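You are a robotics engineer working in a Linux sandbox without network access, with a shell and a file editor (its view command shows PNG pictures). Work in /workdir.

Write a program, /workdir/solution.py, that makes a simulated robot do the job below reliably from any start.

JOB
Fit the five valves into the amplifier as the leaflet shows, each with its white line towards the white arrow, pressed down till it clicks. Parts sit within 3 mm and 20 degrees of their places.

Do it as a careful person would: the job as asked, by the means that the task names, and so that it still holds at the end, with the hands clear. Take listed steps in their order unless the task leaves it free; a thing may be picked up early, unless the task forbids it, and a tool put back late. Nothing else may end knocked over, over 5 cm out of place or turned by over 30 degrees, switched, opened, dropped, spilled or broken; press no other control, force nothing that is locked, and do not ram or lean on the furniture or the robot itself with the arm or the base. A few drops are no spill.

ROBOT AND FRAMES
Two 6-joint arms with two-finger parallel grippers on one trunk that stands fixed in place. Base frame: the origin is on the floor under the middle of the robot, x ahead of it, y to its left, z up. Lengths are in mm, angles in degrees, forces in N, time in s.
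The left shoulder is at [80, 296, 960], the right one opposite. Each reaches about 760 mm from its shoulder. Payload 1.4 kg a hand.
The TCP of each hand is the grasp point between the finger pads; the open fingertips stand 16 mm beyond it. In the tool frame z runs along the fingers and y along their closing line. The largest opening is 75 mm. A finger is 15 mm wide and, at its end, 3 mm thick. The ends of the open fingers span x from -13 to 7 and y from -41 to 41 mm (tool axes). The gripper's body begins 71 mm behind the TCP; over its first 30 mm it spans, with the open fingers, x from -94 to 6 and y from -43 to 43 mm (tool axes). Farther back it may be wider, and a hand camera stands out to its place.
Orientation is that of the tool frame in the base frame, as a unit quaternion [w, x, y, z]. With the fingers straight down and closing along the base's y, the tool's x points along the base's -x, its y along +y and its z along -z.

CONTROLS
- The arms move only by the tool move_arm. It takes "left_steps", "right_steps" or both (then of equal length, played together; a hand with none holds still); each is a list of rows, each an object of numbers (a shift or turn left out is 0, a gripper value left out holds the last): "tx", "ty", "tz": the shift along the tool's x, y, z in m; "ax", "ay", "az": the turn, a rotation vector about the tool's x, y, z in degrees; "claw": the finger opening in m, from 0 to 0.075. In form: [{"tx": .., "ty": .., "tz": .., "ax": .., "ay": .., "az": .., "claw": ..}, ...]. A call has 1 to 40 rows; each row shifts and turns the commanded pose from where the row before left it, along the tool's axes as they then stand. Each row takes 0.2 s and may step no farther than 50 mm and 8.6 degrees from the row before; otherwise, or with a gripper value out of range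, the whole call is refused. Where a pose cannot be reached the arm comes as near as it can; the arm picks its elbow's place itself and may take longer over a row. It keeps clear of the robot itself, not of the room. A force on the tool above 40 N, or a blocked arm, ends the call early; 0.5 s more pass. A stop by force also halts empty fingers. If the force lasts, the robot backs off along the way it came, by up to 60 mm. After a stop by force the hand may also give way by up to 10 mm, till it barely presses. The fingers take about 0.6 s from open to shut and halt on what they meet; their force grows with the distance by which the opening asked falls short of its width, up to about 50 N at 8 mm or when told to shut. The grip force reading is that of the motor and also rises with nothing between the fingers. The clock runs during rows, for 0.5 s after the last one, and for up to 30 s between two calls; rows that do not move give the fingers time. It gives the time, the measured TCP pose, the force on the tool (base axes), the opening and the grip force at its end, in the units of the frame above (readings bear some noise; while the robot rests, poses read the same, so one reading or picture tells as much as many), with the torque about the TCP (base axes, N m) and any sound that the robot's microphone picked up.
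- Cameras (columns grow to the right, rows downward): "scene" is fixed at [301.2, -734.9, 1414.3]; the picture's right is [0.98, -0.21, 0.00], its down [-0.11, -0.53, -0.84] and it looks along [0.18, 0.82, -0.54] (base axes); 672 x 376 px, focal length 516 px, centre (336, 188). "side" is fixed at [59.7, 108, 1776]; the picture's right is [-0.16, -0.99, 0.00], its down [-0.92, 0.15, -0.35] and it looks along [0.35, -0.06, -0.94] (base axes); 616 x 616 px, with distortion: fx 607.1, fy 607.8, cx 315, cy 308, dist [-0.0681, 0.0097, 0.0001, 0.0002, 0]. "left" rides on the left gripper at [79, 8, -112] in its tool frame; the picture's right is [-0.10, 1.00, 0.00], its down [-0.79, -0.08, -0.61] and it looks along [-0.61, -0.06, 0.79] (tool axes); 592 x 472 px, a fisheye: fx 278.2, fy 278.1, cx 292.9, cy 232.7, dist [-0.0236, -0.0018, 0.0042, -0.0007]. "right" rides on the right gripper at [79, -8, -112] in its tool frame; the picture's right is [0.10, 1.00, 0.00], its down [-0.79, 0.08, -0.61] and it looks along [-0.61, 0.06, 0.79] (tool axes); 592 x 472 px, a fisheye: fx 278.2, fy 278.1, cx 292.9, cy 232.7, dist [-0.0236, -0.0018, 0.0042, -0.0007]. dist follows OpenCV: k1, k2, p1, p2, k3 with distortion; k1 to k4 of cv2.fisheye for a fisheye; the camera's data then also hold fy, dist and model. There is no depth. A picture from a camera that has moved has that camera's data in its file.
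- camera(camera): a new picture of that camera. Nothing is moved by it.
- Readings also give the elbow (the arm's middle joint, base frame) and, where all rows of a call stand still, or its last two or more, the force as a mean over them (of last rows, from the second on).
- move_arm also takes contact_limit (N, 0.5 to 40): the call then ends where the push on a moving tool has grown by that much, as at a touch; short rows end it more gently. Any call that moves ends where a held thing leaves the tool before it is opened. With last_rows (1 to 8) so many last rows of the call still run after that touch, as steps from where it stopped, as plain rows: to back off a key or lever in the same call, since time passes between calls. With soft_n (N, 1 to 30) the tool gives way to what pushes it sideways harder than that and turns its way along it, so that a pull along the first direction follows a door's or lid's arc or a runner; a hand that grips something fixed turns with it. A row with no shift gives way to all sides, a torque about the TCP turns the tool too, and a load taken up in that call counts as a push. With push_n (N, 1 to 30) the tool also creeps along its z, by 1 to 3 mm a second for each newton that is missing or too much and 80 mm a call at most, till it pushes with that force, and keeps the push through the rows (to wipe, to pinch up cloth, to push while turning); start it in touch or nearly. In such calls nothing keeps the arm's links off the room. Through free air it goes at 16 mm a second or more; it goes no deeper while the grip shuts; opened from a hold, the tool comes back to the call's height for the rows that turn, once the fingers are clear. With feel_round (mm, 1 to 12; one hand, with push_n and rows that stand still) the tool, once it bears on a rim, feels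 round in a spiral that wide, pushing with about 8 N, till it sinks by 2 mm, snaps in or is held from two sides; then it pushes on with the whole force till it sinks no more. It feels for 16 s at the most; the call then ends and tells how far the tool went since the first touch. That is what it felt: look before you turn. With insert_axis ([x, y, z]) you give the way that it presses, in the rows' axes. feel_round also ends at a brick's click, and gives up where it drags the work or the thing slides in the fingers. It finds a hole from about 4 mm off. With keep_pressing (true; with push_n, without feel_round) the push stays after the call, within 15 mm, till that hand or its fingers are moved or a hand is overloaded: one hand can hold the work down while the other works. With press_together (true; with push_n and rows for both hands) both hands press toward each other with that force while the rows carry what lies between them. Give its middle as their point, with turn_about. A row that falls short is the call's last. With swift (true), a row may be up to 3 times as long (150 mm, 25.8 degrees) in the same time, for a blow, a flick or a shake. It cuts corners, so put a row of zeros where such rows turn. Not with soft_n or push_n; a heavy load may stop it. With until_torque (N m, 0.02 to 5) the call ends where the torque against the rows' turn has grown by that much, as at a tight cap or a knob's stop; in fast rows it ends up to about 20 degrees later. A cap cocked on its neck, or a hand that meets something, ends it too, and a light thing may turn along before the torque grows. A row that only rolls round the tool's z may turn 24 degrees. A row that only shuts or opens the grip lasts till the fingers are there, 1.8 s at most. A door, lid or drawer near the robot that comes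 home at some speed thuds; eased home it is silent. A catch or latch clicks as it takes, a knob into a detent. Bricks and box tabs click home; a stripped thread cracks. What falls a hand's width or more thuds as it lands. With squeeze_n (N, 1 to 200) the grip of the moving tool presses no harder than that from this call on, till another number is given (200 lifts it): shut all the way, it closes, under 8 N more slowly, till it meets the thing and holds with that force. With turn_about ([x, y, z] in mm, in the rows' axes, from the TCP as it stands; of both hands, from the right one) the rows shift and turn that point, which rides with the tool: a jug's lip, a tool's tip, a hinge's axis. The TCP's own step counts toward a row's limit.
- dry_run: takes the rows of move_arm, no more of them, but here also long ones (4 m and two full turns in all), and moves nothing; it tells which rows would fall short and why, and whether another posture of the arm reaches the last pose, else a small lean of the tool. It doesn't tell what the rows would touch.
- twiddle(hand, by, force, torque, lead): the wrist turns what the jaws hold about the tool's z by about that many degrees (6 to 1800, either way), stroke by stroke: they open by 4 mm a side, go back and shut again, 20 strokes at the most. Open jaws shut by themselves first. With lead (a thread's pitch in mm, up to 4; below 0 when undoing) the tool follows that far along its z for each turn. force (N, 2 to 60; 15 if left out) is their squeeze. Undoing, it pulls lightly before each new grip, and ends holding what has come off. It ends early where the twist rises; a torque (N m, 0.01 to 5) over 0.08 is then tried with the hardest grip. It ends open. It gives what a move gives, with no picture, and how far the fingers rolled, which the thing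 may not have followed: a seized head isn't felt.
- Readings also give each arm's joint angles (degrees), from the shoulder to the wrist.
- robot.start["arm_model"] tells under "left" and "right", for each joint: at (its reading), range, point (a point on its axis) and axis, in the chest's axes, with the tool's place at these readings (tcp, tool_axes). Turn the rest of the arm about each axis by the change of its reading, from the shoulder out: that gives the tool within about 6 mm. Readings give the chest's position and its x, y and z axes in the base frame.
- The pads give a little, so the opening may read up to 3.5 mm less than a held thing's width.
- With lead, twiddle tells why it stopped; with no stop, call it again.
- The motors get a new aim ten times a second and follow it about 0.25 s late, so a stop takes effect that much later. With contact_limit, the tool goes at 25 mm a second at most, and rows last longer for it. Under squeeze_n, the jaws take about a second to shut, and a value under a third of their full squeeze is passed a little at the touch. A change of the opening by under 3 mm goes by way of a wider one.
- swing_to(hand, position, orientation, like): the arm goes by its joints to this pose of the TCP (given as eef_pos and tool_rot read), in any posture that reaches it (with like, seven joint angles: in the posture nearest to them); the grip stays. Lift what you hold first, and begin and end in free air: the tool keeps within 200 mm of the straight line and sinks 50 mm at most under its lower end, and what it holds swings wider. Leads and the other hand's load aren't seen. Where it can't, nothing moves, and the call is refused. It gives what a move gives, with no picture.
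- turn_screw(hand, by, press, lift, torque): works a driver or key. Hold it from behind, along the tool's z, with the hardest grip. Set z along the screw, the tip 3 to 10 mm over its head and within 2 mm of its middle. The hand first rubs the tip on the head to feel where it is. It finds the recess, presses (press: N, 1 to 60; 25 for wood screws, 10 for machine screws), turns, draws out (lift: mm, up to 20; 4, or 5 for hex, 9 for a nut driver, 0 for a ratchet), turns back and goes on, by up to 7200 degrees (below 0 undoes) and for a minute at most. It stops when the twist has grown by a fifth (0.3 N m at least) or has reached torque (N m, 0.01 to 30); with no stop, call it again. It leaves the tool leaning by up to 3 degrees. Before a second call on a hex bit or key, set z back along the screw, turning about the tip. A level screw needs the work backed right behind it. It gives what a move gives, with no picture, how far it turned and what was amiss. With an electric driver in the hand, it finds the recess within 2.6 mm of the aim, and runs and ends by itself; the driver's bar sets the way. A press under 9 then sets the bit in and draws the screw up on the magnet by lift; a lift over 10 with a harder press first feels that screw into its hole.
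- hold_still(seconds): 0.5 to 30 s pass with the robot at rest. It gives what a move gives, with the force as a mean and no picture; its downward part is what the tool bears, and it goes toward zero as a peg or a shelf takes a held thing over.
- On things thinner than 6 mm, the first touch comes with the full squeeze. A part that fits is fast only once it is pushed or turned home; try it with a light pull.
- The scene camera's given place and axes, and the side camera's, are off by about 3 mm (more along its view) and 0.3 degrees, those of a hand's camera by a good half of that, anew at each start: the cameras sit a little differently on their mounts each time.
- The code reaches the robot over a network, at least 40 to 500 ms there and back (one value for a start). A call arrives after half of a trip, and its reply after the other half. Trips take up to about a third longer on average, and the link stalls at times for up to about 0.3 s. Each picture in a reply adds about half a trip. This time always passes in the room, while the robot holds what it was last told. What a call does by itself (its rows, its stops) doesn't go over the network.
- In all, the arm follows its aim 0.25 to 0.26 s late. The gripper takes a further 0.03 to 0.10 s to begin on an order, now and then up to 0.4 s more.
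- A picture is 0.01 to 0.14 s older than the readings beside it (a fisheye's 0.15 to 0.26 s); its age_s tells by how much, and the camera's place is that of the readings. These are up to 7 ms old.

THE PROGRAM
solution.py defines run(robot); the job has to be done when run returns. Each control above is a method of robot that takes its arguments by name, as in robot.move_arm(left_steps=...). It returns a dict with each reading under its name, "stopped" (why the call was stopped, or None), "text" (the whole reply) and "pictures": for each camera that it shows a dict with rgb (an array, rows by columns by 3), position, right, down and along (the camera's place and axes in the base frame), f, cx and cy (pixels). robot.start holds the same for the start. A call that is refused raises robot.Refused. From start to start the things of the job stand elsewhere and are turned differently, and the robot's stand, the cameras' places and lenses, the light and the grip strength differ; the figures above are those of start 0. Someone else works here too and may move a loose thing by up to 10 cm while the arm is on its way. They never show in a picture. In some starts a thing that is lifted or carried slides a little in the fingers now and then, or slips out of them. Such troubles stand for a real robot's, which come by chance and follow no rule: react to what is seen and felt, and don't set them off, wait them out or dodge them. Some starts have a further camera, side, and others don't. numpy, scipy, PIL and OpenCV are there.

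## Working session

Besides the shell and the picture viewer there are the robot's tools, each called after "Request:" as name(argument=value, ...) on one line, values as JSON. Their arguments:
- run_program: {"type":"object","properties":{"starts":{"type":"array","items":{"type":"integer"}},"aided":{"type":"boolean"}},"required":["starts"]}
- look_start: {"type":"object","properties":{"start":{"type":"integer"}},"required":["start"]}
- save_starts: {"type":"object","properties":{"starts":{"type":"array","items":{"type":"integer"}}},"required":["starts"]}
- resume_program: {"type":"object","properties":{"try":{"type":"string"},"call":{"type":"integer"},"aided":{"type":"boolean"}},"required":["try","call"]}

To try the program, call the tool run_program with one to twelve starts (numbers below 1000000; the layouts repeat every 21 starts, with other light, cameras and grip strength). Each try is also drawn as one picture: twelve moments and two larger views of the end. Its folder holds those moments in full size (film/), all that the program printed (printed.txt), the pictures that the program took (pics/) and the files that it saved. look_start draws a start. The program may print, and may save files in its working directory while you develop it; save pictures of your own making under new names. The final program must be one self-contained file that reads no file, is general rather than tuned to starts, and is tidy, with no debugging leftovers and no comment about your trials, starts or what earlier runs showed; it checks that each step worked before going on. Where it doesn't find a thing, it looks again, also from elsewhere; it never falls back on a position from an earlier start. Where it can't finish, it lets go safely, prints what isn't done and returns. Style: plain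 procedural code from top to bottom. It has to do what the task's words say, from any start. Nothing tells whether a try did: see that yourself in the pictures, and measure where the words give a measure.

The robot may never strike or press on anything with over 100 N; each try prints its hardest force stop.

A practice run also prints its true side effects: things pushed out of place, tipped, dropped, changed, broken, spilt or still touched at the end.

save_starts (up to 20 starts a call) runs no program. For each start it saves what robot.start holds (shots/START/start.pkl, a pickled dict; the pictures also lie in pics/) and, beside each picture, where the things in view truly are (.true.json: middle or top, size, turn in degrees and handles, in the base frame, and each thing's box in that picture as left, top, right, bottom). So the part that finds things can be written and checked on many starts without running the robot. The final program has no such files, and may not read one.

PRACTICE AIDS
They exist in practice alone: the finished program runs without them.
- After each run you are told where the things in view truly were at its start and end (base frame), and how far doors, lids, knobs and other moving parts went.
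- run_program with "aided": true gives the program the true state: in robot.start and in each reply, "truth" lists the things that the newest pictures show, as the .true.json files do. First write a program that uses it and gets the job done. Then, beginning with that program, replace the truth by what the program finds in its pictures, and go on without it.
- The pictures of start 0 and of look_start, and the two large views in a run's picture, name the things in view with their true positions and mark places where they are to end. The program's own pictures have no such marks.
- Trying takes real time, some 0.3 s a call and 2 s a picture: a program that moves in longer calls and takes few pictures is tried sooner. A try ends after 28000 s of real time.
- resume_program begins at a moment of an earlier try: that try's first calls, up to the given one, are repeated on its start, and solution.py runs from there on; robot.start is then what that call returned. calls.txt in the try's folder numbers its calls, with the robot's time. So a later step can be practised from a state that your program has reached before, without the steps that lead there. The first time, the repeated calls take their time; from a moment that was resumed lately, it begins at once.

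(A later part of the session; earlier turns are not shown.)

```bash
cd /workdir; sed -n 40,265p runs/025_start186/log.txt | sed -E 's/ +/ /g' | grep -v ' pic ' | cut -c1-170
```

```text
 159.7 load [-150.8 201.2 -4.6] ax [ 3.2 -1.5] ln 10 [0.5, 0.51] g [34.1 -0.9 37. ] w 19.8 err [1.2 2.1 4.4] tilt 2 z 810 dyaw -4
 159.7 plan_carry right ..
 159.7 plan_carry -> [0, '[-1. 0. 0.]']
 159.7 insert right 0
 171.6 land right [627.3 -55.7 820. ] [-1. 0. 0.]
 171.6 load [-1.2 -7.6 23.9] ax [0.8 0.4] ln -2 [0.46, 0.46] g [35. -1. 35.6] w 19.8 err [ 1.6 -0.4 0.9] tilt 2 z 843 dyaw -6
 177.0 load [ 2.7 0.5 16. ] ax [-2.6 -1.6] ln -0 [0.42, 0.42] g [33.1 -0.9 36.1] w 19.8 err [ 1.7 -0.3 -0.1] tilt 3 z 836 dyaw -5
 181.5 load [-2.4 -0.9 3.2] ax [-2. -1.3] ln 2 [0.37, 0.37] g [33.3 -0.8 35.3] w 19.8 err [ 1. -0.6 0.2] tilt 2 z 823 dyaw -3
 185.7 load [0.8 0.4 7.9] ax [-2.3 -1.2] ln 1 [0.45, 0.45] g [33.9 -1.2 36.1] w 19.8 err [ 1. -0.2 -0.1] tilt 3 z 828 dyaw -4
 189.1 load [2.4 1.8 0.3] ax [-5.7 -4.1] ln -1 [0.36, 0.36] g [31. -1.8 37.3] w 19.8 err [ 1.9 -0.2 0.1] tilt 4 z 819 dyaw -6
 192.3 load [0.8 1.2 1.6] ax [-3.1 -2.5] ln 0 [0.35, 0.35] g [32.1 -1.3 37.5] w 19.8 err [ 1.5 -0. -0.4] tilt 3 z 822 dyaw -5
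 195.6 load [0.4 0.7 6.9] ax [-2.8 -1.8] ln 1 [0.43, 0.43] g [33. -0.8 36.9] w 19.8 err [ 1.3 -0.1 -0.1] tilt 3 z 827 dyaw -4
 200.0 load [-1.4 -1.5 8.4] ax [-1.9 -1.6] ln 1 [0.37, 0.37] g [31.7 -1.1 37.3] w 19.8 err [ 1. -0.4 -0.7] tilt 2 z 828 dyaw -3
 204.6 load [-0.4 -1. 8. ] ax [-0.9 -0.6] ln 1 [0.44, 0.44] g [32.3 -1.2 36.7] w 19.8 err [ 1.5 -0.3 -0. ] tilt 2 z 828 dyaw -3
 208.4 load [ 0.6 -0.5 -0.7] ax [-0.9 -0.9] ln -3 [0.36, 0.36] g [32.3 -1.4 37.7] w 19.8 err [ 1.5 0.1 -0.7] tilt 2 z 819 dyaw -7
 208.4 press_home right [627.3 -55.7 820. ] [-1. 0. 0.]
 211.3 press 1 bend 3 [ 6.8 1.3 25. ] [ 1.1 -3.1 -0.9] [1.2, 0.6, 1.7]
 212.7 press 3 bend 2 [-8. -5.1 0.7] [-1.4 2.6 -0.8] [-6.3, -2.8, 0.2]
 214.1 press 5 bend 2 [-8.1 -5.2 0.1] [-1.1 2. -0.8] [6.8, 3.0, 4.8]
 215.5 press 7 bend 5 [-8.3 -5.2 -0.7] [-1.1 1.9 -0.8] [-9.1, -3.6, 1.4]
 216.9 press 9 bend 8 [-8.4 -4.5 -1.5] [-1.2 1.7 -0.7] [6.5, 2.1, 9.3]
 216.9 load [-10.3 -5.8 0. ] ax [1.8 1.4] ln 3 [0.32, 0.32] g [32.8 -0.9 36.1] w 19.8 err [ 0.9 -0.2 0. ] tilt 4 z 819 dyaw -3
 219.9 load [-10. -5.8 0.6] ax [1.6 1.5] ln 3 [0.32, 0.32] g [33.1 -1.2 35.3] w 19.8 err [ 0.2 -0.2 0.6] tilt 4 z 819 dyaw -3
 223.0 land right [627.3 -55.7 820. ] [-1. 0. 0.]
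 223.0 load [-16.6 -8. 1.1] ax [1.9 1.3] ln 3 [0.35, 0.35] g [32.9 -1.3 36.3] w 19.8 err [ 0.7 -0.5 0.1] tilt 4 z 820 dyaw -3
 226.2 load [-21.8 -10.9 -1.1] ax [3.5 2.6] ln -0 [0.39, 0.39] g [34. -1.6 35.3] w 19.8 err [ 0.3 -0.8 -0.2] tilt 5 z 817 dyaw -6
 229.8 load [-22.7 -10.5 9.3] ax [3.4 2.7] ln 4 [0.42, 0.43] g [33.6 -1. 35.6] w 19.8 err [ 0.4 -0.4 0.2] tilt 5 z 828 dyaw -2
 234.4 load [ 0.8 -0. 2.4] ax [-3.3 -3. ] ln -4 [0.35, 0.35] g [30.3 -1.7 37.4] w 19.8 err [ 1.5 -0.5 0.3] tilt 1 z 822 dyaw -6
 237.5 load [-1.1 -0.5 3.1] ax [-3.1 -3. ] ln -4 [0.4, 0.4] g [30.3 -1.4 37.7] w 19.8 err [ 1.7 -0. 0.1] tilt 2 z 823 dyaw -6
 242.5 load [-24.9 -11.7 11.2] ax [3.2 3. ] ln 3 [0.37, 0.37] g [33.6 -1. 35.9] w 19.8 err [ 0.1 -0.4 0.1] tilt 5 z 830 dyaw -2
 247.3 load [-0.9 0.9 5.3] ax [-0.2 -0.1] ln -1 [0.42, 0.42] g [32.6 -1.1 37.3] w 19.8 err [ 1.3 0.9 -0.7] tilt 2 z 826 dyaw -3
 251.0 load [-1.1 0.1 -1.2] ax [-0.2 -0.1] ln -4 [0.37, 0.37] g [32.8 -1.8 36.2] w 19.8 err [ 1.1 -1. -0.2] tilt 2 z 819 dyaw -6
 251.0 press_home right [627.3 -55.7 820. ] [-1. 0. 0.]
 253.9 press 1 bend 1 [-2.1 1.9 6.6] [ 0. -0.7 -0.6] [-7.3, -2.5, -1.8]
 255.3 press 3 bend 1 [-8.3 -0.6 11.9] [-0.6 0.8 -0.6] [-11.5, -4.1, -1.3]
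 256.7 press 5 bend 2 [-13.2 -2.7 6.1] [-1.4 2.6 -0.5] [-4.5, -2.1, 0.0]
 258.1 press 7 bend 2 [-20.3 -5.9 -9.2] [-2.4 4.9 -0.5] [0.1, 1.4, 2.3]
 259.5 press 9 bend 6 [-19.4 -6.5 -11.2] [-2.2 4.4 -0.5] [3.1, 1.0, 10.9]
 259.5 load [-25.3 -7.8 -6.4] ax [4.7 3.2] ln 3 [0.29, 0.29] g [34.4 -1.7 33.6] w 19.8 err [-1.6 -1.4 1.4] tilt 5 z 811 dyaw -3
 262.8 load [-22.7 -6.1 -7.4] ax [4.7 2.9] ln 0 [0.31, 0.31] g [33.7 -1.7 35.3] w 19.8 err [ 1. -0.9 0.5] tilt 5 z 811 dyaw -6
 262.8 land right [627.3 -55.7 820. ] [-1. 0. 0.]
 262.8 load [-22.9 -5.9 -7.5] ax [5.3 3.1] ln 2 [0.33, 0.33] g [33.8 -1.3 35.4] w 19.8 err [ 1. -0.6 0.3] tilt 5 z 811 dyaw -4
 269.1 load [-24.5 -6.6 11.1] ax [4.2 2.7] ln 4 [0.37, 0.37] g [34. -1.1 35.5] w 19.8 err [ 0.9 -0.5 -0. ] tilt 5 z 830 dyaw -2
 274.2 load [-2.9 1. 3.9] ax [-0.5 0.1] ln -2 [0.4, 0.4] g [33.5 -1.7 36.2] w 19.8 err [ 1.1 0. -0.1] tilt 1 z 824 dyaw -4
 278.6 load [-1.1 1. 6.3] ax [0.2 0.4] ln -3 [0.39, 0.39] g [34. -2. 36.5] w 19.8 err [ 1.3 0.2 -0.7] tilt 2 z 827 dyaw -5
 282.3 load [ 0.3 -0.3 -1.8] ax [-1.1 1.2] ln -5 [0.36, 0.37] g [33.6 -3.2 35.8] w 19.8 err [ 1.1 -0.7 -0.8] tilt 3 z 818 dyaw -6
 282.3 press_home right [627.3 -55.7 820. ] [-1. 0. 0.]
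 285.3 press 1 bend 2 [-1.1 2. 6.7] [ 0. -1. -0.4] [-8.0, -3.3, -0.6]
 286.7 press 3 bend 1 [-9.1 -1.1 7.2] [-0.8 1.1 -0.4] [-11.1, -5.0, -1.5]
 288.1 press 5 bend 2 [-13.3 -3.9 0.1] [-1.4 2.6 -0.4] [-7.7, -3.1, 0.6]
 289.5 press 7 bend 4 [-15.4 -3.6 -9.7] [-1.8 3.5 -0.3] [0.3, 0.6, 5.7]
 290.9 press 9 bend 8 [-14.2 -4. -10.6] [-1.6 3.3 -0.4] [2.0, 0.7, 14.0]
 290.9 load [-17.2 -3.1 -7.4] ax [3.2 0.7] ln 0 [0.3, 0.3] g [33.7 -2.3 36.2] w 19.8 err [ 0.7 0.1 -0.5] tilt 2 z 813 dyaw -6
 294.2 load [-17.7 -3.1 -6.8] ax [2.9 0.2] ln 1 [0.31, 0.31] g [33.3 -2.3 35.8] w 19.8 err [ 1.1 -0.1 0.2] tilt 2 z 813 dyaw -5
 294.2 land right [627.3 -55.7 820. ] [-1. 0. 0.]
 294.2 load [-17.5 -2.8 -6.9] ax [2.8 0.1] ln 0 [0.32, 0.31] g [33.1 -2.3 36.1] w 19.8 err [1.2 0.1 0.1] tilt 2 z 813 dyaw -6
 299.6 load [-17.9 -3.1 7.6] ax [ 2.7 -0. ] ln -0 [0.36, 0.36] g [33.7 -2.6 36. ] w 19.8 err [ 0.8 -0.2 -0.4] tilt 2 z 827 dyaw -6
 304.2 load [-2.6 0.1 4.7] ax [-0.4 -0.2] ln 0 [0.4, 0.4] g [32.6 -2.5 36.8] w 19.8 err [ 1.5 0. -0.3] tilt 2 z 825 dyaw -5
 309.0 load [-4.2 -1.7 5.8] ax [-0.4 0.1] ln 1 [0.39, 0.39] g [33.1 -2.5 36.1] w 19.8 err [ 0.9 0.3 -0.2] tilt 2 z 826 dyaw -4
 313.5 load [-3.3 -1.6 4.5] ax [-0.7 -0.5] ln 1 [0.4, 0.4] g [32.4 -2.2 36.6] w 19.8 err [ 1.7 0.1 -0.5] tilt 2 z 824 dyaw -4
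 317.9 load [-5.4 -2.3 3.9] ax [-0.8 -0.9] ln -1 [0.37, 0.37] g [32.2 -2.4 36.5] w 19.8 err [ 1.5 0.2 -0.1] tilt 2 z 824 dyaw -6
 322.3 load [-3.9 -2.2 5.3] ax [0. 0.8] ln 1 [0.38, 0.38] g [33.8 -2.2 36.3] w 19.8 err [2.4 0.1 1.3] tilt 2 z 824 dyaw -4
 326.7 load [-6.1 -2.1 3.8] ax [-0.2 -0.8] ln -2 [0.4, 0.4] g [33.5 -1.8 35.8] w 19.7 err [ 1.1 0.5 -0.2] tilt 1 z 824 dyaw -2
 331.1 load [-5.9 -1.9 3.7] ax [-0.3 -1.4] ln -2 [0.4, 0.4] g [33.2 -1.5 35.9] w 19.7 err [ 1.3 0.3 -0.3] tilt 2 z 823 dyaw -2
 335.4 load [-3.4 -0.5 2.6] ax [-1.8 -1.9] ln -2 [0.4, 0.4] g [32.9 -1.8 36.2] w 19.7 err [ 1.1 0.6 -0.4] tilt 1 z 822 dyaw -3
 338.5 load [-5.9 -2.3 3.5] ax [-0.1 -0.6] ln -2 [0.38, 0.39] g [34. -1.8 35.5] w 19.7 err [ 0.4 -0.7 0.5] tilt 1 z 823 dyaw -3
 342.9 load [-4.3 -1.7 3.2] ax [-1.6 -1.6] ln -2 [0.38, 0.38] g [32.9 -2.1 36. ] w 19.7 err [1.2 0.4 0.2] tilt 2 z 823 dyaw -2
 347.4 load [-3.3 -1.6 3.6] ax [-1.4 -1.2] ln -1 [0.42, 0.42] g [33.2 -1.8 36.3] w 19.7 err [ 1.4 -0.3 -0.4] tilt 2 z 823 dyaw -1
 351.8 load [-7.7 -3.6 0.8] ax [ 0.5 -1. ] ln -1 [0.35, 0.35] g [33.7 -1.7 34.8] w 19.7 err [-0.1 -0.2 -0.2] tilt 2 z 821 dyaw -1
 355.5 load [-11.2 -5.1 6.1] ax [ 0.9 -0.5] ln -1 [0.39, 0.39] g [33.8 -1.6 35.5] w 19.7 err [ 0.5 -0.4 0.1] tilt 2 z 826 dyaw -1
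 360.4 load [-2.6 -1.2 8.8] ax [-0.9 -1.2] ln -2 [0.46, 0.46] g [33.5 -1.7 35.9] w 19.7 err [ 1.2 0.1 -0.2] tilt 2 z 829 dyaw -2
 364.8 load [-6.2 -3. 2. ] ax [-0.4 -0.8] ln -1 [0.36, 0.35] g [33.7 -1.8 35.1] w 19.7 err [ 0.9 -0.4 0. ] tilt 2 z 822 dyaw -1
 368.2 load [-9.3 -3.9 1.2] ax [ 1.4 -0.5] ln -2 [0.38, 0.38] g [34.2 -1.6 35.5] w 19.7 err [ 0.8 -0.2 0.2] tilt 2 z 821 dyaw -2
 371.5 load [-12.1 -5. 2. ] ax [2.2 0.2] ln -1 [0.39, 0.39] g [34.5 -1.7 34.8] w 19.7 err [ 0.3 -0. 0. ] tilt 2 z 822 dyaw -1
 374.6 load [-12.4 -4.7 5.5] ax [ 1.8 -0.2] ln -2 [0.38, 0.38] g [33.9 -1.5 35.6] w 19.7 err [ 0.9 0.1 -0.5] tilt 2 z 825 dyaw -2
 379.3 load [-4.2 -1.2 4.3] ax [-1.2 -1.3] ln -1 [0.41, 0.41] g [33.1 -2. 36.1] w 19.7 err [ 0.5 0.2 -0.7] tilt 2 z 824 dyaw -1
 383.6 load [-6.1 -2.5 5.3] ax [-0.2 -1. ] ln -1 [0.37, 0.37] g [33.4 -1.6 35.9] w 19.7 err [ 1.1 -0.1 -0.7] tilt 2 z 825 dyaw -1
 388.0 load [-6.9 -2. 4.2] ax [ 0.7 -0. ] ln -1 [0.39, 0.39] g [34. -1.9 35.7] w 19.7 err [ 0.8 -0.1 0.2] tilt 2 z 824 dyaw -1
 392.2 load [-0.2 -0.5 14.2] ax [-0.9 -0.1] ln -3 [0.47, 0.47] g [34.1 -1.7 35.8] w 19.7 err [ 1.7 0.4 -0.8] tilt 2 z 835 dyaw -3
 396.7 load [-6.3 -1.9 4.7] ax [-0.1 -0.2] ln -1 [0.37, 0.37] g [33.6 -1.9 35.4] w 19.7 err [ 1. -0.1 -0.3] tilt 2 z 825 dyaw -1
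 401.2 load [-6.5 -1.8 3.4] ax [0.5 0.2] ln -1 [0.42, 0.42] g [34. -1.7 35.3] w 19.4 err [ 1.1 0.2 -0.6] tilt 2 z 823 dyaw -1
 405.5 load [-5.3 -0.6 -0.1] ax [ 0.2 -1.1] ln -2 [0.4, 0.4] g [33.7 -1.4 36.1] w 19.4 err [ 1.1 -0.2 -0.1] tilt 2 z 820 dyaw -2
 408.6 load [-5.7 -0.9 7.7] ax [-0.9 -1.1] ln -3 [0.4, 0.4] g [33.2 -1.7 36.2] w 19.4 err [ 1.2 0.5 -0.3] tilt 2 z 828 dyaw -3
 413.1 load [-6.6 -1.3 6.7] ax [-0.5 -1.2] ln -3 [0.38, 0.38] g [33.2 -1.3 36. ] w 19.4 err [ 1.5 0.1 -0.4] tilt 2 z 827 dyaw -3
 417.8 load [-4.5 -0.6 2.7] ax [-0.7 -0.7] ln -2 [0.41, 0.41] g [33.4 -2. 36.3] w 19.4 err [ 0.5 0.1 -0.3] tilt 2 z 823 dyaw -2
 421.0 load [-6.2 -0.5 -0.2] ax [-0.7 -1.3] ln -2 [0.37, 0.37] g [32.5 -1.8 36.5] w 19.4 err [ 0.8 0.8 -0.2] tilt 2 z 820 dyaw -2
 424.2 load [-6.5 -0.5 7.2] ax [-0.4 -0.8] ln -3 [0.39, 0.39] g [33.2 -1.6 37.4] w 19.4 err [ 1.6 1. -0.8] tilt 2 z 828 dyaw -3
 428.4 load [-6.9 -1.6 6.2] ax [-0.2 -0.6] ln -2 [0.38, 0.38] g [33.7 -1.9 35.9] w 19.4 err [ 1.3 0. -0.8] tilt 2 z 826 dyaw -2
 432.6 load [-6.8 -0.8 4.2] ax [0.4 0.1] ln -2 [0.37, 0.37] g [34.3 -1.8 36.8] w 19.4 err [1.7 1.2 0.2] tilt 2 z 823 dyaw -2
 436.8 load [-3.5 0.4 5.5] ax [-1. -0.7] ln -3 [0.43, 0.43] g [33.7 -2.2 35.8] w 19.4 err [ 1.4 0.1 -0.5] tilt 2 z 826 dyaw -3
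 441.2 load [-7.2 -0.1 4.7] ax [-0.2 -1.1] ln -2 [0.39, 0.39] g [33.6 -1.6 36.2] w 19.4 err [ 1. 0.2 -0.3] tilt 2 z 825 dyaw -2
 445.5 land -> False
 445.5 insert -> False
 445.5 advance -> False
 445.5 free_hand left
```

```bash
cd /workdir; sed -n 70,380p runs/025_start179/log.txt | sed -E 's/ +/ /g' | grep -vE ' pic |touch_down|let_go|press ' | cut -c1-150 | awk 'NR<=150'
```

```text
 206.9 HEARD snap
 215.1 sits_home right ('small', array([625.1, -46.9, 812.8]))
 215.1 sits_home -> True
 215.1 fill_socket 1
 215.1 advance ('small', array([489.3, 230.6, 785.7])) 1
 215.1 inspect left ('small', array([489.3, 230.6, 785.7])) -9.2
 228.0 see sm [490.4 229.9 785.6] [-0.2 0.6] [0.48] True err [-6.9 1.2 4.6] tilt 0 z 781 dyaw 2
 228.0 see re [420.9 150.9 761.6] [1.4 0. ] [0.57] True err [-1.6 -0.3 1.6] tilt 0 z 760 dyaw -4
 228.0 see po [509.7 295.2 761.1] [0.2 0.3] [0.53] False err [-5.5 -0.5 1.6] tilt 0 z 760 dyaw 43
 228.0 plan ('small', array([490.4, 229.9, 785.6])) ..
 228.0 plan -> [15.8, 'left', 'az-80/t40', None]
 228.0 pick_up left ('small', array([490.4, 229.9, 785.6])) az-80/t40
 238.4 see sm [497.4 229.6 784.8] [0.3 0.8] [0.54] True err [0.5 1.1 3.8] tilt 0 z 781 dyaw 2
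 240.6 see sm [498.6 229.5 785.1] [0.7 0.4] [0.58] True err [1.8 0.7 4.1] tilt 0 z 781 dyaw 2
 244.0 see sm [498.8 229.4 785. ] [0.9 0.3] [0.62] True err [2.2 0.6 4. ] tilt 0 z 781 dyaw 2
 247.2 see sm [498.5 229.5 784.8] [ 1.2 -0. ] [0.63] True err [1.9 0.6 3.8] tilt 0 z 781 dyaw 2
 254.5 load [-127.1 320.9 0.2] ax [2.5 0.1] ln -19 [0.5, 0.51] g [32.4 -0.3 37.3] w 19.6 err [1.1 0.4 5.2] tilt 0 z 815 dyaw 12
 254.5 plan_carry left ..
 254.5 plan_carry -> [6, '[-0.9 0.3 0. ]']
 254.5 put_down left [451.2 -57.9 760. ] [0. 0. 1.] [-0.9 0.3 0. ]
 260.2 load [-176.9 30.2 -31.5] ax [-2.7 -0.2] ln -20 [0.49, 0.49] g [32.8 0.7 37.3] w 19.6 err [2.9 1.3 4.4] tilt 2 z 784 dyaw 12
 263.7 load [-174.4 31.6 -40.9] ax [-0.1 0. ] ln -19 [0.45, 0.45] g [32.8 0.9 37.1] w 19.6 err [2.8 0.9 4.1] tilt 1 z 775 dyaw 12
 281.9 advance ('small', array([454.2, -61.1, 760. ])) 1
 281.9 inspect right ('small', array([454.2, -61.1, 760. ])) 31.2
 297.5 see sm [450.6 -61.9 760.8] [-0.2 0.3] [0.52] True err [-0.4 0.1 0.8] tilt 0 z 760 dyaw 12
 297.5 plan ('small', array([450.6, -61.9, 760.8])) ..
 297.5 plan -> [7.7, 'right', 'az0/t35', None]
 297.5 pick_up right ('small', array([450.6, -61.9, 760.8])) az0/t35
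 305.4 see sm [450.3 -60.6 761.4] [ 0.4 -0.1] [0.45] True err [-0.4 1.2 1.4] tilt 0 z 760 dyaw -1
 309.0 see sm [450.8 -60. 761.9] [ 0.1 -0.8] [0.38] True err [-0.1 1.4 1.9] tilt 0 z 760 dyaw -1
 312.4 see sm [451.7 -62.1 762.1] [-0.8 0.4] [0.39] True err [ 0.4 -0.1 2.1] tilt 0 z 760 dyaw -1
 315.7 see sm [450.9 -61.1 760.6] [-0.4 -0.2] [0.38] True err [-0.2 0.7 0.6] tilt 0 z 760 dyaw -1
 317.6 see sm [450.9 -61.9 760.3] [-0.3 -0.4] [0.35] True err [-0.2 -0.2 0.3] tilt 0 z 760 dyaw -1
 325.1 load [-173.3 35. -24.2] ax [-0.6 -2.4] ln -32 [0.42, 0.43] g [25.1 2.5 37.1] w 20.0 err [0.6 1.1 2.7] tilt 1 z 793 dyaw 0
 325.1 plan_carry right ..
 325.1 plan_carry -> [1, '[-0.8 0.5 0. ]']
 325.1 put_down right [ 505.6 -218.1 760. ] [0. 0. 1.] [-0.8 0.5 0. ]
 329.8 load [-120.1 -127.8 -32.7] ax [-0.4 0.3] ln -33 [0.38, 0.39] g [25.2 2.2 37.3] w 20.0 err [0.6 0.8 0.3] tilt 2 z 787 dyaw -1
 333.5 load [-120.5 -127.8 -41.1] ax [-0.2 0. ] ln 26 [0.44, 0.45] g [24.6 2.3 37.1] w 20.0 err [ 1.2 -2.3 0.9] tilt 2 z 778 dyaw 57
 355.2 advance ('small', array([ 510.8, -216.1, 760. ])) 1
 355.2 inspect right ('small', array([ 510.8, -216.1, 760. ])) 10.5
 358.4 see sm [ 511.3 -217.3 758.4] [0.4 0.1] [0.41] True err [ 2.2 -1.1 -1.6] tilt 0 z 760 dyaw -5
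 358.4 plan ('small', array([ 511.3, -217.3, 758.4])) ..
 358.4 plan -> [7.7, 'right', 'az-20/t35', None]
 358.4 pick_up right ('small', array([ 511.3, -217.3, 758.4])) az-20/t35
 366.2 see sm [ 510.7 -215.8 759.7] [0.6 0.3] [0.38] True err [ 1.7 0.4 -0.3] tilt 0 z 760 dyaw 3
 369.8 see sm [ 510.6 -214.9 759.5] [ 0.5 -0.3] [0.39] True err [ 1.5 1. -0.5] tilt 0 z 760 dyaw 1
 371.8 see sm [ 510.9 -215.7 759.4] [-0.4 -0.6] [0.33] True err [ 1.4 0.1 -0.6] tilt 0 z 760 dyaw 1
 375.1 see sm [ 510.9 -216.1 759.3] [-0.3 -0.2] [0.31] True err [ 1.4 -0.1 -0.7] tilt 0 z 760 dyaw -1
 378.5 see sm [ 511.3 -215.5 759.2] [-0.6 0.2] [0.32] True err [ 1.7 0.7 -0.8] tilt 0 z 760 dyaw 3
 385.9 load [-113. -124.1 -25.6] ax [-0.3 1.2] ln -31 [0.46, 0.46] g [26.2 0.6 37.4] w 19.8 err [2.6 1. 1.4] tilt 1 z 793 dyaw 0
 385.9 plan_carry right ..
 385.9 plan_carry -> [1, '[-0.9 0.5 0. ]']
 385.9 put_down right [ 505.6 -218.1 760. ] [0. 0. 1.] [-0.9 0.5 0. ]
 389.3 load [-121.8 -128. -33.5] ax [0.4 0.3] ln -32 [0.46, 0.46] g [26.3 0.2 37.2] w 19.8 err [ 2.2 -1.3 0.5] tilt 1 z 786 dyaw -1
 393.1 load [-120.5 -126.1 -42.2] ax [ 0.1 -0.4] ln -31 [0.43, 0.43] g [26.8 0.3 37.3] w 19.8 err [ 2.3 -0.7 0.8] tilt 1 z 777 dyaw 0
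 414.6 advance ('small', array([ 507.3, -217.2, 760. ])) 1
 414.6 inspect right ('small', array([ 507.3, -217.2, 760. ])) 10.5
 418.4 see sm [ 505.4 -217.6 760.4] [ 0.6 -0.3] [0.39] True err [-0.6 -1.7 0.4] tilt 0 z 760 dyaw -5
 418.4 plan ('small', array([ 505.4, -217.6, 760.4])) ..
 418.4 plan -> [7.7, 'right', 'az-20/t35', None]
 418.4 pick_up right ('small', array([ 505.4, -217.6, 760.4])) az-20/t35
 425.9 see sm [ 505.7 -215. 760.2] [-0. -0.1] [0.35] True err [-0.6 1. 0.2] tilt 0 z 760 dyaw 1
 429.6 see sm [ 506.2 -214.7 760.5] [-0.2 0. ] [0.35] True err [-0.2 1.4 0.5] tilt 0 z 760 dyaw 1
 433.0 see sm [ 507.1 -215. 761.2] [-0.6 -0.4] [0.31] True err [0.5 0.9 1.2] tilt 0 z 760 dyaw 1
 436.2 see sm [ 507.2 -216.9 761.6] [-0.6 0.6] [0.27] True err [ 0.6 -0.6 1.6] tilt 0 z 760 dyaw 1
 439.4 see sm [ 507.5 -216.1 761.5] [-0.5 -0. ] [0.31] True err [ 0.9 -0.1 1.5] tilt 0 z 760 dyaw 1
 446.8 load [-119.2 -125.7 -25.7] ax [-0.4 1.7] ln -32 [0.43, 0.43] g [28. 0.3 38.3] w 19.4 err [1.5 0.7 2.3] tilt 1 z 792 dyaw -1
 446.8 plan_carry right ..
 446.8 plan_carry -> [1, '[-0.8 0.5 0. ]']
 446.8 put_down right [ 505.6 -218.1 760. ] [0. 0. 1.] [-0.8 0.5 0. ]
 450.1 load [-120.1 -127. -31.2] ax [-0.2 0.3] ln -31 [0.43, 0.43] g [28. 0.8 38.4] w 19.4 err [ 0.6 -0.3 -0.2] tilt 1 z 788 dyaw 0
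 454.1 load [-120.8 -126.7 -42.1] ax [-0.3 -0.4] ln -32 [0.44, 0.44] g [28.2 0.6 38.7] w 19.4 err [ 0.9 -0.4 0.9] tilt 1 z 777 dyaw -1
 473.1 advance ('small', array([ 505.8, -217.8, 760. ])) 1
 473.1 inspect right ('small', array([ 505.8, -217.8, 760. ])) 10.4
 477.1 see sm [ 505.2 -219.2 758.9] [ 0.3 -0.2] [0.36] True err [ 1.1 -1.2 -1.1] tilt 0 z 760 dyaw -6
 477.1 plan ('small', array([ 505.2, -219.2, 758.9])) ..
 477.1 plan -> [7.7, 'right', 'az-20/t35', None]
 477.1 pick_up right ('small', array([ 505.2, -219.2, 758.9])) az-20/t35
 484.8 see sm [ 505.6 -217.2 759.7] [ 0.7 -0. ] [0.35] True err [ 1.6 0.9 -0.3] tilt 0 z 760 dyaw 2
 488.4 see sm [ 505.8 -216.7 759.9] [0.3 0. ] [0.34] True err [ 1.6 1.3 -0.1] tilt 0 z 760 dyaw 2
 491.8 see sm [ 506.6 -216.4 760.5] [-0.1 0.4] [0.31] True err [2.2 1.8 0.5] tilt 0 z 760 dyaw 2
 495.2 see sm [ 506.5 -216.7 759.9] [-0.4 0.1] [0.29] True err [ 2. 1.5 -0.1] tilt 0 z 760 dyaw 50
 502.7 load [-120.5 -126.2 -26.8] ax [0.3 2. ] ln -30 [0.31, 0.32] g [27.1 0.5 37.8] w 19.8 err [2.5 1.2 1.2] tilt 2 z 792 dyaw 1
 502.7 plan_carry right ..
 502.7 plan_carry -> [1, '[-0.9 0.5 0. ]']
 502.7 put_down right [ 505.6 -218.1 760. ] [0. 0. 1.] [-0.9 0.5 0. ]
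 505.9 load [-122. -126.4 -33.4] ax [0.1 0.3] ln -32 [0.47, 0.48] g [27.2 0.4 37.8] w 19.8 err [ 1.9 -0.8 -0.4] tilt 0 z 787 dyaw -1
 509.6 load [-121.5 -126.3 -42.5] ax [-0.2 0.1] ln -29 [0.46, 0.47] g [26.9 0.1 37.8] w 19.8 err [ 2.2 -1.8 -0.5] tilt 0 z 778 dyaw 0
 530.9 advance ('small', array([ 509.1, -216.2, 760. ])) 1
 530.9 inspect right ('small', array([ 509.1, -216.2, 760. ])) 10.6
 534.8 see sm [ 509. -217.4 758.2] [ 0.1 -0.4] [0.38] True err [ 1.8 -1.5 -1.8] tilt 0 z 760 dyaw -8
 534.8 plan ('small', array([ 509. , -217.4, 758.2])) ..
 534.8 plan -> [7.7, 'right', 'az-20/t35', None]
 534.8 pick_up right ('small', array([ 509. , -217.4, 758.2])) az-20/t35
 542.1 see sm [ 509.5 -215.5 759.5] [0.6 0.2] [0.38] True err [ 2.5 0.7 -0.5] tilt 0 z 760 dyaw 4
 545.7 see sm [ 510.2 -214.8 760.5] [ 0.4 -0.9] [0.35] True err [3.1 0.9 0.5] tilt 0 z 760 dyaw 2
 549.1 see sm [ 509.7 -217.7 760.4] [0.2 0.9] [0.32] True err [ 2.5 -1.2 0.4] tilt 0 z 760 dyaw 48
 552.5 see sm [ 510.4 -214.3 760. ] [ 0. -0.6] [0.31] True err [ 3.1 1.5 -0. ] tilt 0 z 760 dyaw 2
 555.7 see sm [ 509.7 -214.2 759. ] [ 0.1 -0.8] [0.35] True err [ 2.5 1.5 -1. ] tilt 0 z 760 dyaw 2
 563.2 load [-115.8 -123.7 -27.2] ax [0.6 0.7] ln -31 [0.44, 0.45] g [23.4 0.8 35.5] w 19.7 err [3.3 1.2 0.8] tilt 1 z 792 dyaw -1
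 563.2 plan_carry right ..
 563.2 plan_carry -> [1, '[-0.9 0.5 0. ]']
 563.2 put_down right [ 505.6 -218.1 760. ] [0. 0. 1.] [-0.9 0.5 0. ]
 566.6 load [-121.9 -127.2 -35.7] ax [0.3 0.8] ln -31 [0.48, 0.49] g [23.6 0.8 35.7] w 19.7 err [ 3.1 -1.3 0.3] tilt 0 z 784 dyaw -1
 570.1 load [-119.5 -127.4 -40.6] ax [-0.3 -0.1] ln -31 [0.45, 0.45] g [23.5 0.8 35.8] w 19.7 err [ 3.2 -0.9 0.4] tilt 1 z 779 dyaw -1
 593.0 advance ('small', array([ 510. , -215.7, 760. ])) 1
 593.0 inspect right ('small', array([ 510. , -215.7, 760. ])) 10.6
 596.8 see sm [ 508. -217.7 760.1] [0.2 0.1] [0.38] True err [ 0.8 -1.5 0.1] tilt 0 z 760 dyaw -6
 596.8 plan ('small', array([ 508. , -217.7, 760.1])) ..
 596.8 plan -> [7.7, 'right', 'az-20/t35', None]
 596.8 pick_up right ('small', array([ 508. , -217.7, 760.1])) az-20/t35
 604.4 see sm [ 507.5 -215.2 760. ] [0.4 0.5] [0.39] True err [ 0.4 1.1 -0. ] tilt 0 z 760 dyaw 2
 608.1 see sm [ 507.7 -215.8 760.1] [-0.2 -0.3] [0.34] True err [0.3 0.1 0.1] tilt 0 z 760 dyaw 2
 611.5 see sm [ 508.7 -216.9 761.2] [-0.5 0. ] [0.29] True err [ 1.1 -0.8 1.2] tilt 0 z 760 dyaw 2
 614.7 see sm [ 508.7 -216.9 760.7] [-0.5 0.1] [0.33] True err [ 1.1 -0.8 0.7] tilt 0 z 760 dyaw 2
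 622.4 load [-117.9 -123.2 -24.6] ax [-1.1 -0.3] ln -33 [0.46, 0.46] g [25.6 1.6 38.4] w 19.5 err [1.4 1.2 1.4] tilt 1 z 794 dyaw -1
 622.4 plan_carry right ..
 622.4 plan_carry -> [1, '[-0.8 0.5 0. ]']
 622.4 put_down right [ 505.6 -218.1 760. ] [0. 0. 1.] [-0.8 0.5 0. ]
 625.6 load [-119.9 -126.3 -30.4] ax [-0.5 0.6] ln -32 [0.43, 0.43] g [25.2 1.3 38.5] w 19.5 err [ 1.7 -0.5 0.6] tilt 1 z 789 dyaw 0
 629.3 load [-121.5 -127.7 -42. ] ax [0.2 0.2] ln -33 [0.44, 0.44] g [25.3 1.4 38.5] w 19.5 err [ 1.4 -1.1 2. ] tilt 2 z 776 dyaw 0
 649.7 advance ('small', array([ 507.8, -216.9, 760. ])) 1
 649.7 inspect right ('small', array([ 507.8, -216.9, 760. ])) 10.5
 653.6 see sm [ 506.9 -217.7 759.5] [0.2 0.1] [0.38] True err [ 0.7 -0.6 -0.5] tilt 0 z 760 dyaw -5
 653.6 plan ('small', array([ 506.9, -217.7, 759.5])) ..
 653.6 plan -> [7.7, 'right', 'az-20/t35', None]
 653.6 pick_up right ('small', array([ 506.9, -217.7, 759.5])) az-20/t35
 660.7 see sm [ 507. -215.9 759.8] [-0. 0.] [0.35] True err [ 0.7 1.2 -0.2] tilt 0 z 760 dyaw 1
 664.4 see sm [ 508.3 -214.6 760.6] [-0.7 -0.4] [0.33] True err [1.7 2.3 0.6] tilt 0 z 760 dyaw 1
 667.7 see sm [ 507.8 -216.7 761. ] [-0.2 -0. ] [0.33] True err [1.4 0.3 1. ] tilt 0 z 760 dyaw 1
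 671.0 see sm [ 507.9 -216.8 760.6] [-0.5 0.3] [0.29] True err [1.4 0.4 0.6] tilt 0 z 760 dyaw 3
 678.8 load [-120.1 -123.5 -25.5] ax [ 0.1 -0.1] ln -35 [0.41, 0.41] g [27.6 1.2 37. ] w 19.6 err [0.8 0.9 2.5] tilt 1 z 792 dyaw -1
 678.8 plan_carry right ..
 678.8 plan_carry -> [1, '[-0.8 0.6 0. ]']
 678.8 put_down right [ 505.6 -218.1 760. ] [0. 0. 1.] [-0.8 0.6 0. ]
 681.9 load [-122.3 -124.3 -31.9] ax [ 0.3 -0.7] ln -35 [0.38, 0.39] g [28. 1.6 36.9] w 19.6 err [-0.3 -0.1 0.1] tilt 1 z 787 dyaw -1
 685.6 load [-120.1 -127.6 -41.2] ax [0.4 0.2] ln -35 [0.4, 0.41] g [28.2 0.9 36.5] w 19.6 err [0.9 0. 2.8] tilt 1 z 776 dyaw -1
 705.8 advance ('small', array([ 508.5, -215.7, 760. ])) 1
 705.8 inspect right ('small', array([ 508.5, -215.7, 760. ])) 10.6
 709.6 see sm [ 507.8 -217.7 759.8] [ 0.1 -0.2] [0.41] True err [-0.4 -0.7 -0.2] tilt 0 z 760 dyaw -4
 709.6 plan ('small', array([ 507.8, -217.7, 759.8])) ..
 709.6 plan -> [7.7, 'right', 'az-20/t35', None]
 709.6 pick_up right ('small', array([ 507.8, -217.7, 759.8])) az-20/t35
 716.9 see sm [ 508.2 -216.4 760.1] [0.3 0.4] [0.37] True err [0. 0.9 0.1] tilt 0 z 760 dyaw 0
 720.6 see sm [ 508.5 -215.9 760.2] [0.1 0.6] [0.34] True err [0.2 1.5 0.2] tilt 0 z 760 dyaw 0
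 724.0 see sm [ 509.6 -214.9 761.7] [0. 0.5] [0.34] True err [1.3 2.4 1.7] tilt 0 z 760 dyaw 0
 727.3 see sm [ 509.1 -215.5 760.3] [-0.1 0.7] [0.33] True err [0.8 2. 0.3] tilt 0 z 760 dyaw 2
 730.5 see sm [ 509.5 -215.9 761. ] [-0.3 0.1] [0.34] True err [1.1 1.2 1. ] tilt 0 z 760 dyaw 0
 738.3 load [-118.5 -125.2 -27.7] ax [-0.4 1.4] ln -35 [0.47, 0.47] g [25.1 0.9 38.9] w 19.5 err [1.1 0.9 1.3] tilt 1 z 791 dyaw -1
```

```bash
cd /workdir; cat mock.py
```

```text
from lib import *
import json
from t17 import tpose
def layout(s):
    T={}
    for f in glob.glob(f'shots/{s}/pics/*.true.json')+glob.glob(f'shots/{s+21}/pics/*.true.json'):
        d=json.load(open(f));d=d if isinstance(d,list) else d['things']
        for t in d:
            if 'valve' in t['name']: T[t['name'],tuple(round(x/4) for x in t['centre'])]=t
    return list(T.values())
AMPS.update({11:(650,-150),15:(650,-150)})
class Mock:
    class Refused(Exception): pass
    def __init__(s):
        s.P={'left':(np.array([311.,243,1030]),tool(0,0)),'right':(np.array([269.,-18,1008]),tool(0,0))};s.w={'left':75,'right':75};s.t=0;s.start=s.rep();s.low=99;s.calls=0;s.gap=99
    def rep(s):
        r=dict(stopped=None,time_s=s.t,text='')
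        for h,(p,R) in s.P.items():
            x,y,z,w=Rotation.from_matrix(R).as_quat();r.update({h+'_eef_pos':p,h+'_tool_rot':[w,x,y,z],h+'_gripper_width':s.w[h],h+'_joint angles':np.insert(inverse(h,p,R),2,0)})
        return r
    def move_arm(s,**k):
        h='left' if 'left_steps' in k else 'right';p,R=s.P[h];rows=k[h+'_steps'];assert 1<=len(rows)<=40
        arm=JOB['arms'][h=='right']
        for r in rows:
            t=np.array([r.get(n,0) for n in('tx','ty','tz')])*1000;a=[r.get(n,0) for n in('ax','ay','az')]
            assert np.linalg.norm(t)<=50 and np.linalg.norm(a)<=8.6
            p=p+R@t;R=R@spin(a)
            if 'claw' in r: s.w[h]=r['claw']*1000 or SHAPE[CUR[0]]['width']
            s.low=min(s.low,margin(inverse(h,p,R)))
        s.P[h]=(p,R);s.t+=.5+.2*len(rows);s.calls+=1;return s.rep()
CUR=[None]
import lib
lib.play=lambda q:np.zeros(6)
lib.calibrate=lambda:None
lib.look=lambda arm:dict(placed=True)
lib.see_valve=lambda c,v,s,d:True
lib.wrong_colour=lambda c,v:0
lib.see_load=lambda a,watched=False:True
lib.touch_down=lambda arm,f:rise(arm,-10)
lib.sits_home=lambda a,v:True
lib.in_plain_view=lambda c,v:False
def _press(arm,p,R,f):
    JOB['clicked']=f>13
    if f==3: glide(arm,p-7*UP,R)
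    return True
lib.press=_press
def az(R): return 'az%.0f t%.0f'%(wrap(bearing(R[:,1])-90),np.degrees(np.arccos(-R[2,2])))
out=[]
_pu=lib.pick_up;_pd=lib.put_down;_in=lib.insert
def pu(arm,v,R):
    CUR[0]=v['kind'];out.append(f"{arm['hand'][0].upper()}[c{grasp_cost(arm,v['kind'],middle(v),grip_point(v),R,obstacles(v)):.0f}");return _pu(arm,v,R)
def pd(arm,f,a,l):
    out.append(">]");return _pd(arm,f,a,l)
def ins(arm,i):
    p,R=carry_pose(arm,np.r_[socket_top(JOB['amp'],i)[:2],CHASSIS],UP,heading(180));q=joints_for(arm,p,R)
    out.append(f"> V{i+1} {az(R)} gap{clearance(hand_points(arm,SHAPE[ORDER[i]]['width']+6),p,R,obstacles()):.0f} b{bend(arm,q,14):.0f} m{margin(leaning(arm,q,24)):.0f} e{q[2]:.0f}]");return _in(arm,i)
lib.pick_up=pu;lib.put_down=pd;lib.insert=ins
_vp=lib.view_pose
def vp(arm,target,azimuth,distance,tilt):
    r=_vp(arm,target,azimuth,distance,tilt)
    if other(arm)['load']: out.append('W none' if r is None else 'W(%s ray%.0f d%.0f)'%(az(r[1]),bearing(target-r[0]-r[1]@CAMERA),np.linalg.norm(r[0]+r[1]@CAMERA-target)))
    return r
lib.view_pose=vp
lib.amp_in_place=lambda:True
lib.find_amp=lambda n:JOB.update(amp=AMP[0]) or True
AMP=[None]
if __name__=='__main__':
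  for s in [int(x) for x in sys.argv[1:]]:
    T=layout(s);AMP[0]=dict(xy=np.array([AMPS[s][0]-22.7,AMPS[s][1]]),yaw=0.,filled=0)
    def sv():
        if JOB['valves'] or JOB['amp']['filled']: out.append('SETBACK');return
        for t in T:
            if t['name'].endswith('valve'):
                k,f,a=tpose(t);JOB['valves'].append(dict(kind=k,foot=f,axis=a,line=heading(t['yaw']-90) if a[2]>.7 else unit(UP-a[2]*a),seated=False,sure=True,hints=0))
            if t['name']=='valve rack': JOB['rack']=dict(xy=np.array(t['centre'][:2]),yaw=t['yaw']+90)
    lib.survey=sv;out.clear();m=Mock();t0=time.time();lib.run(m)
    print(s,AMPS[s],*out,'robot',round(m.t),'calls',m.calls,'margin',round(m.low),'cpu',round(time.time()-t0))
```

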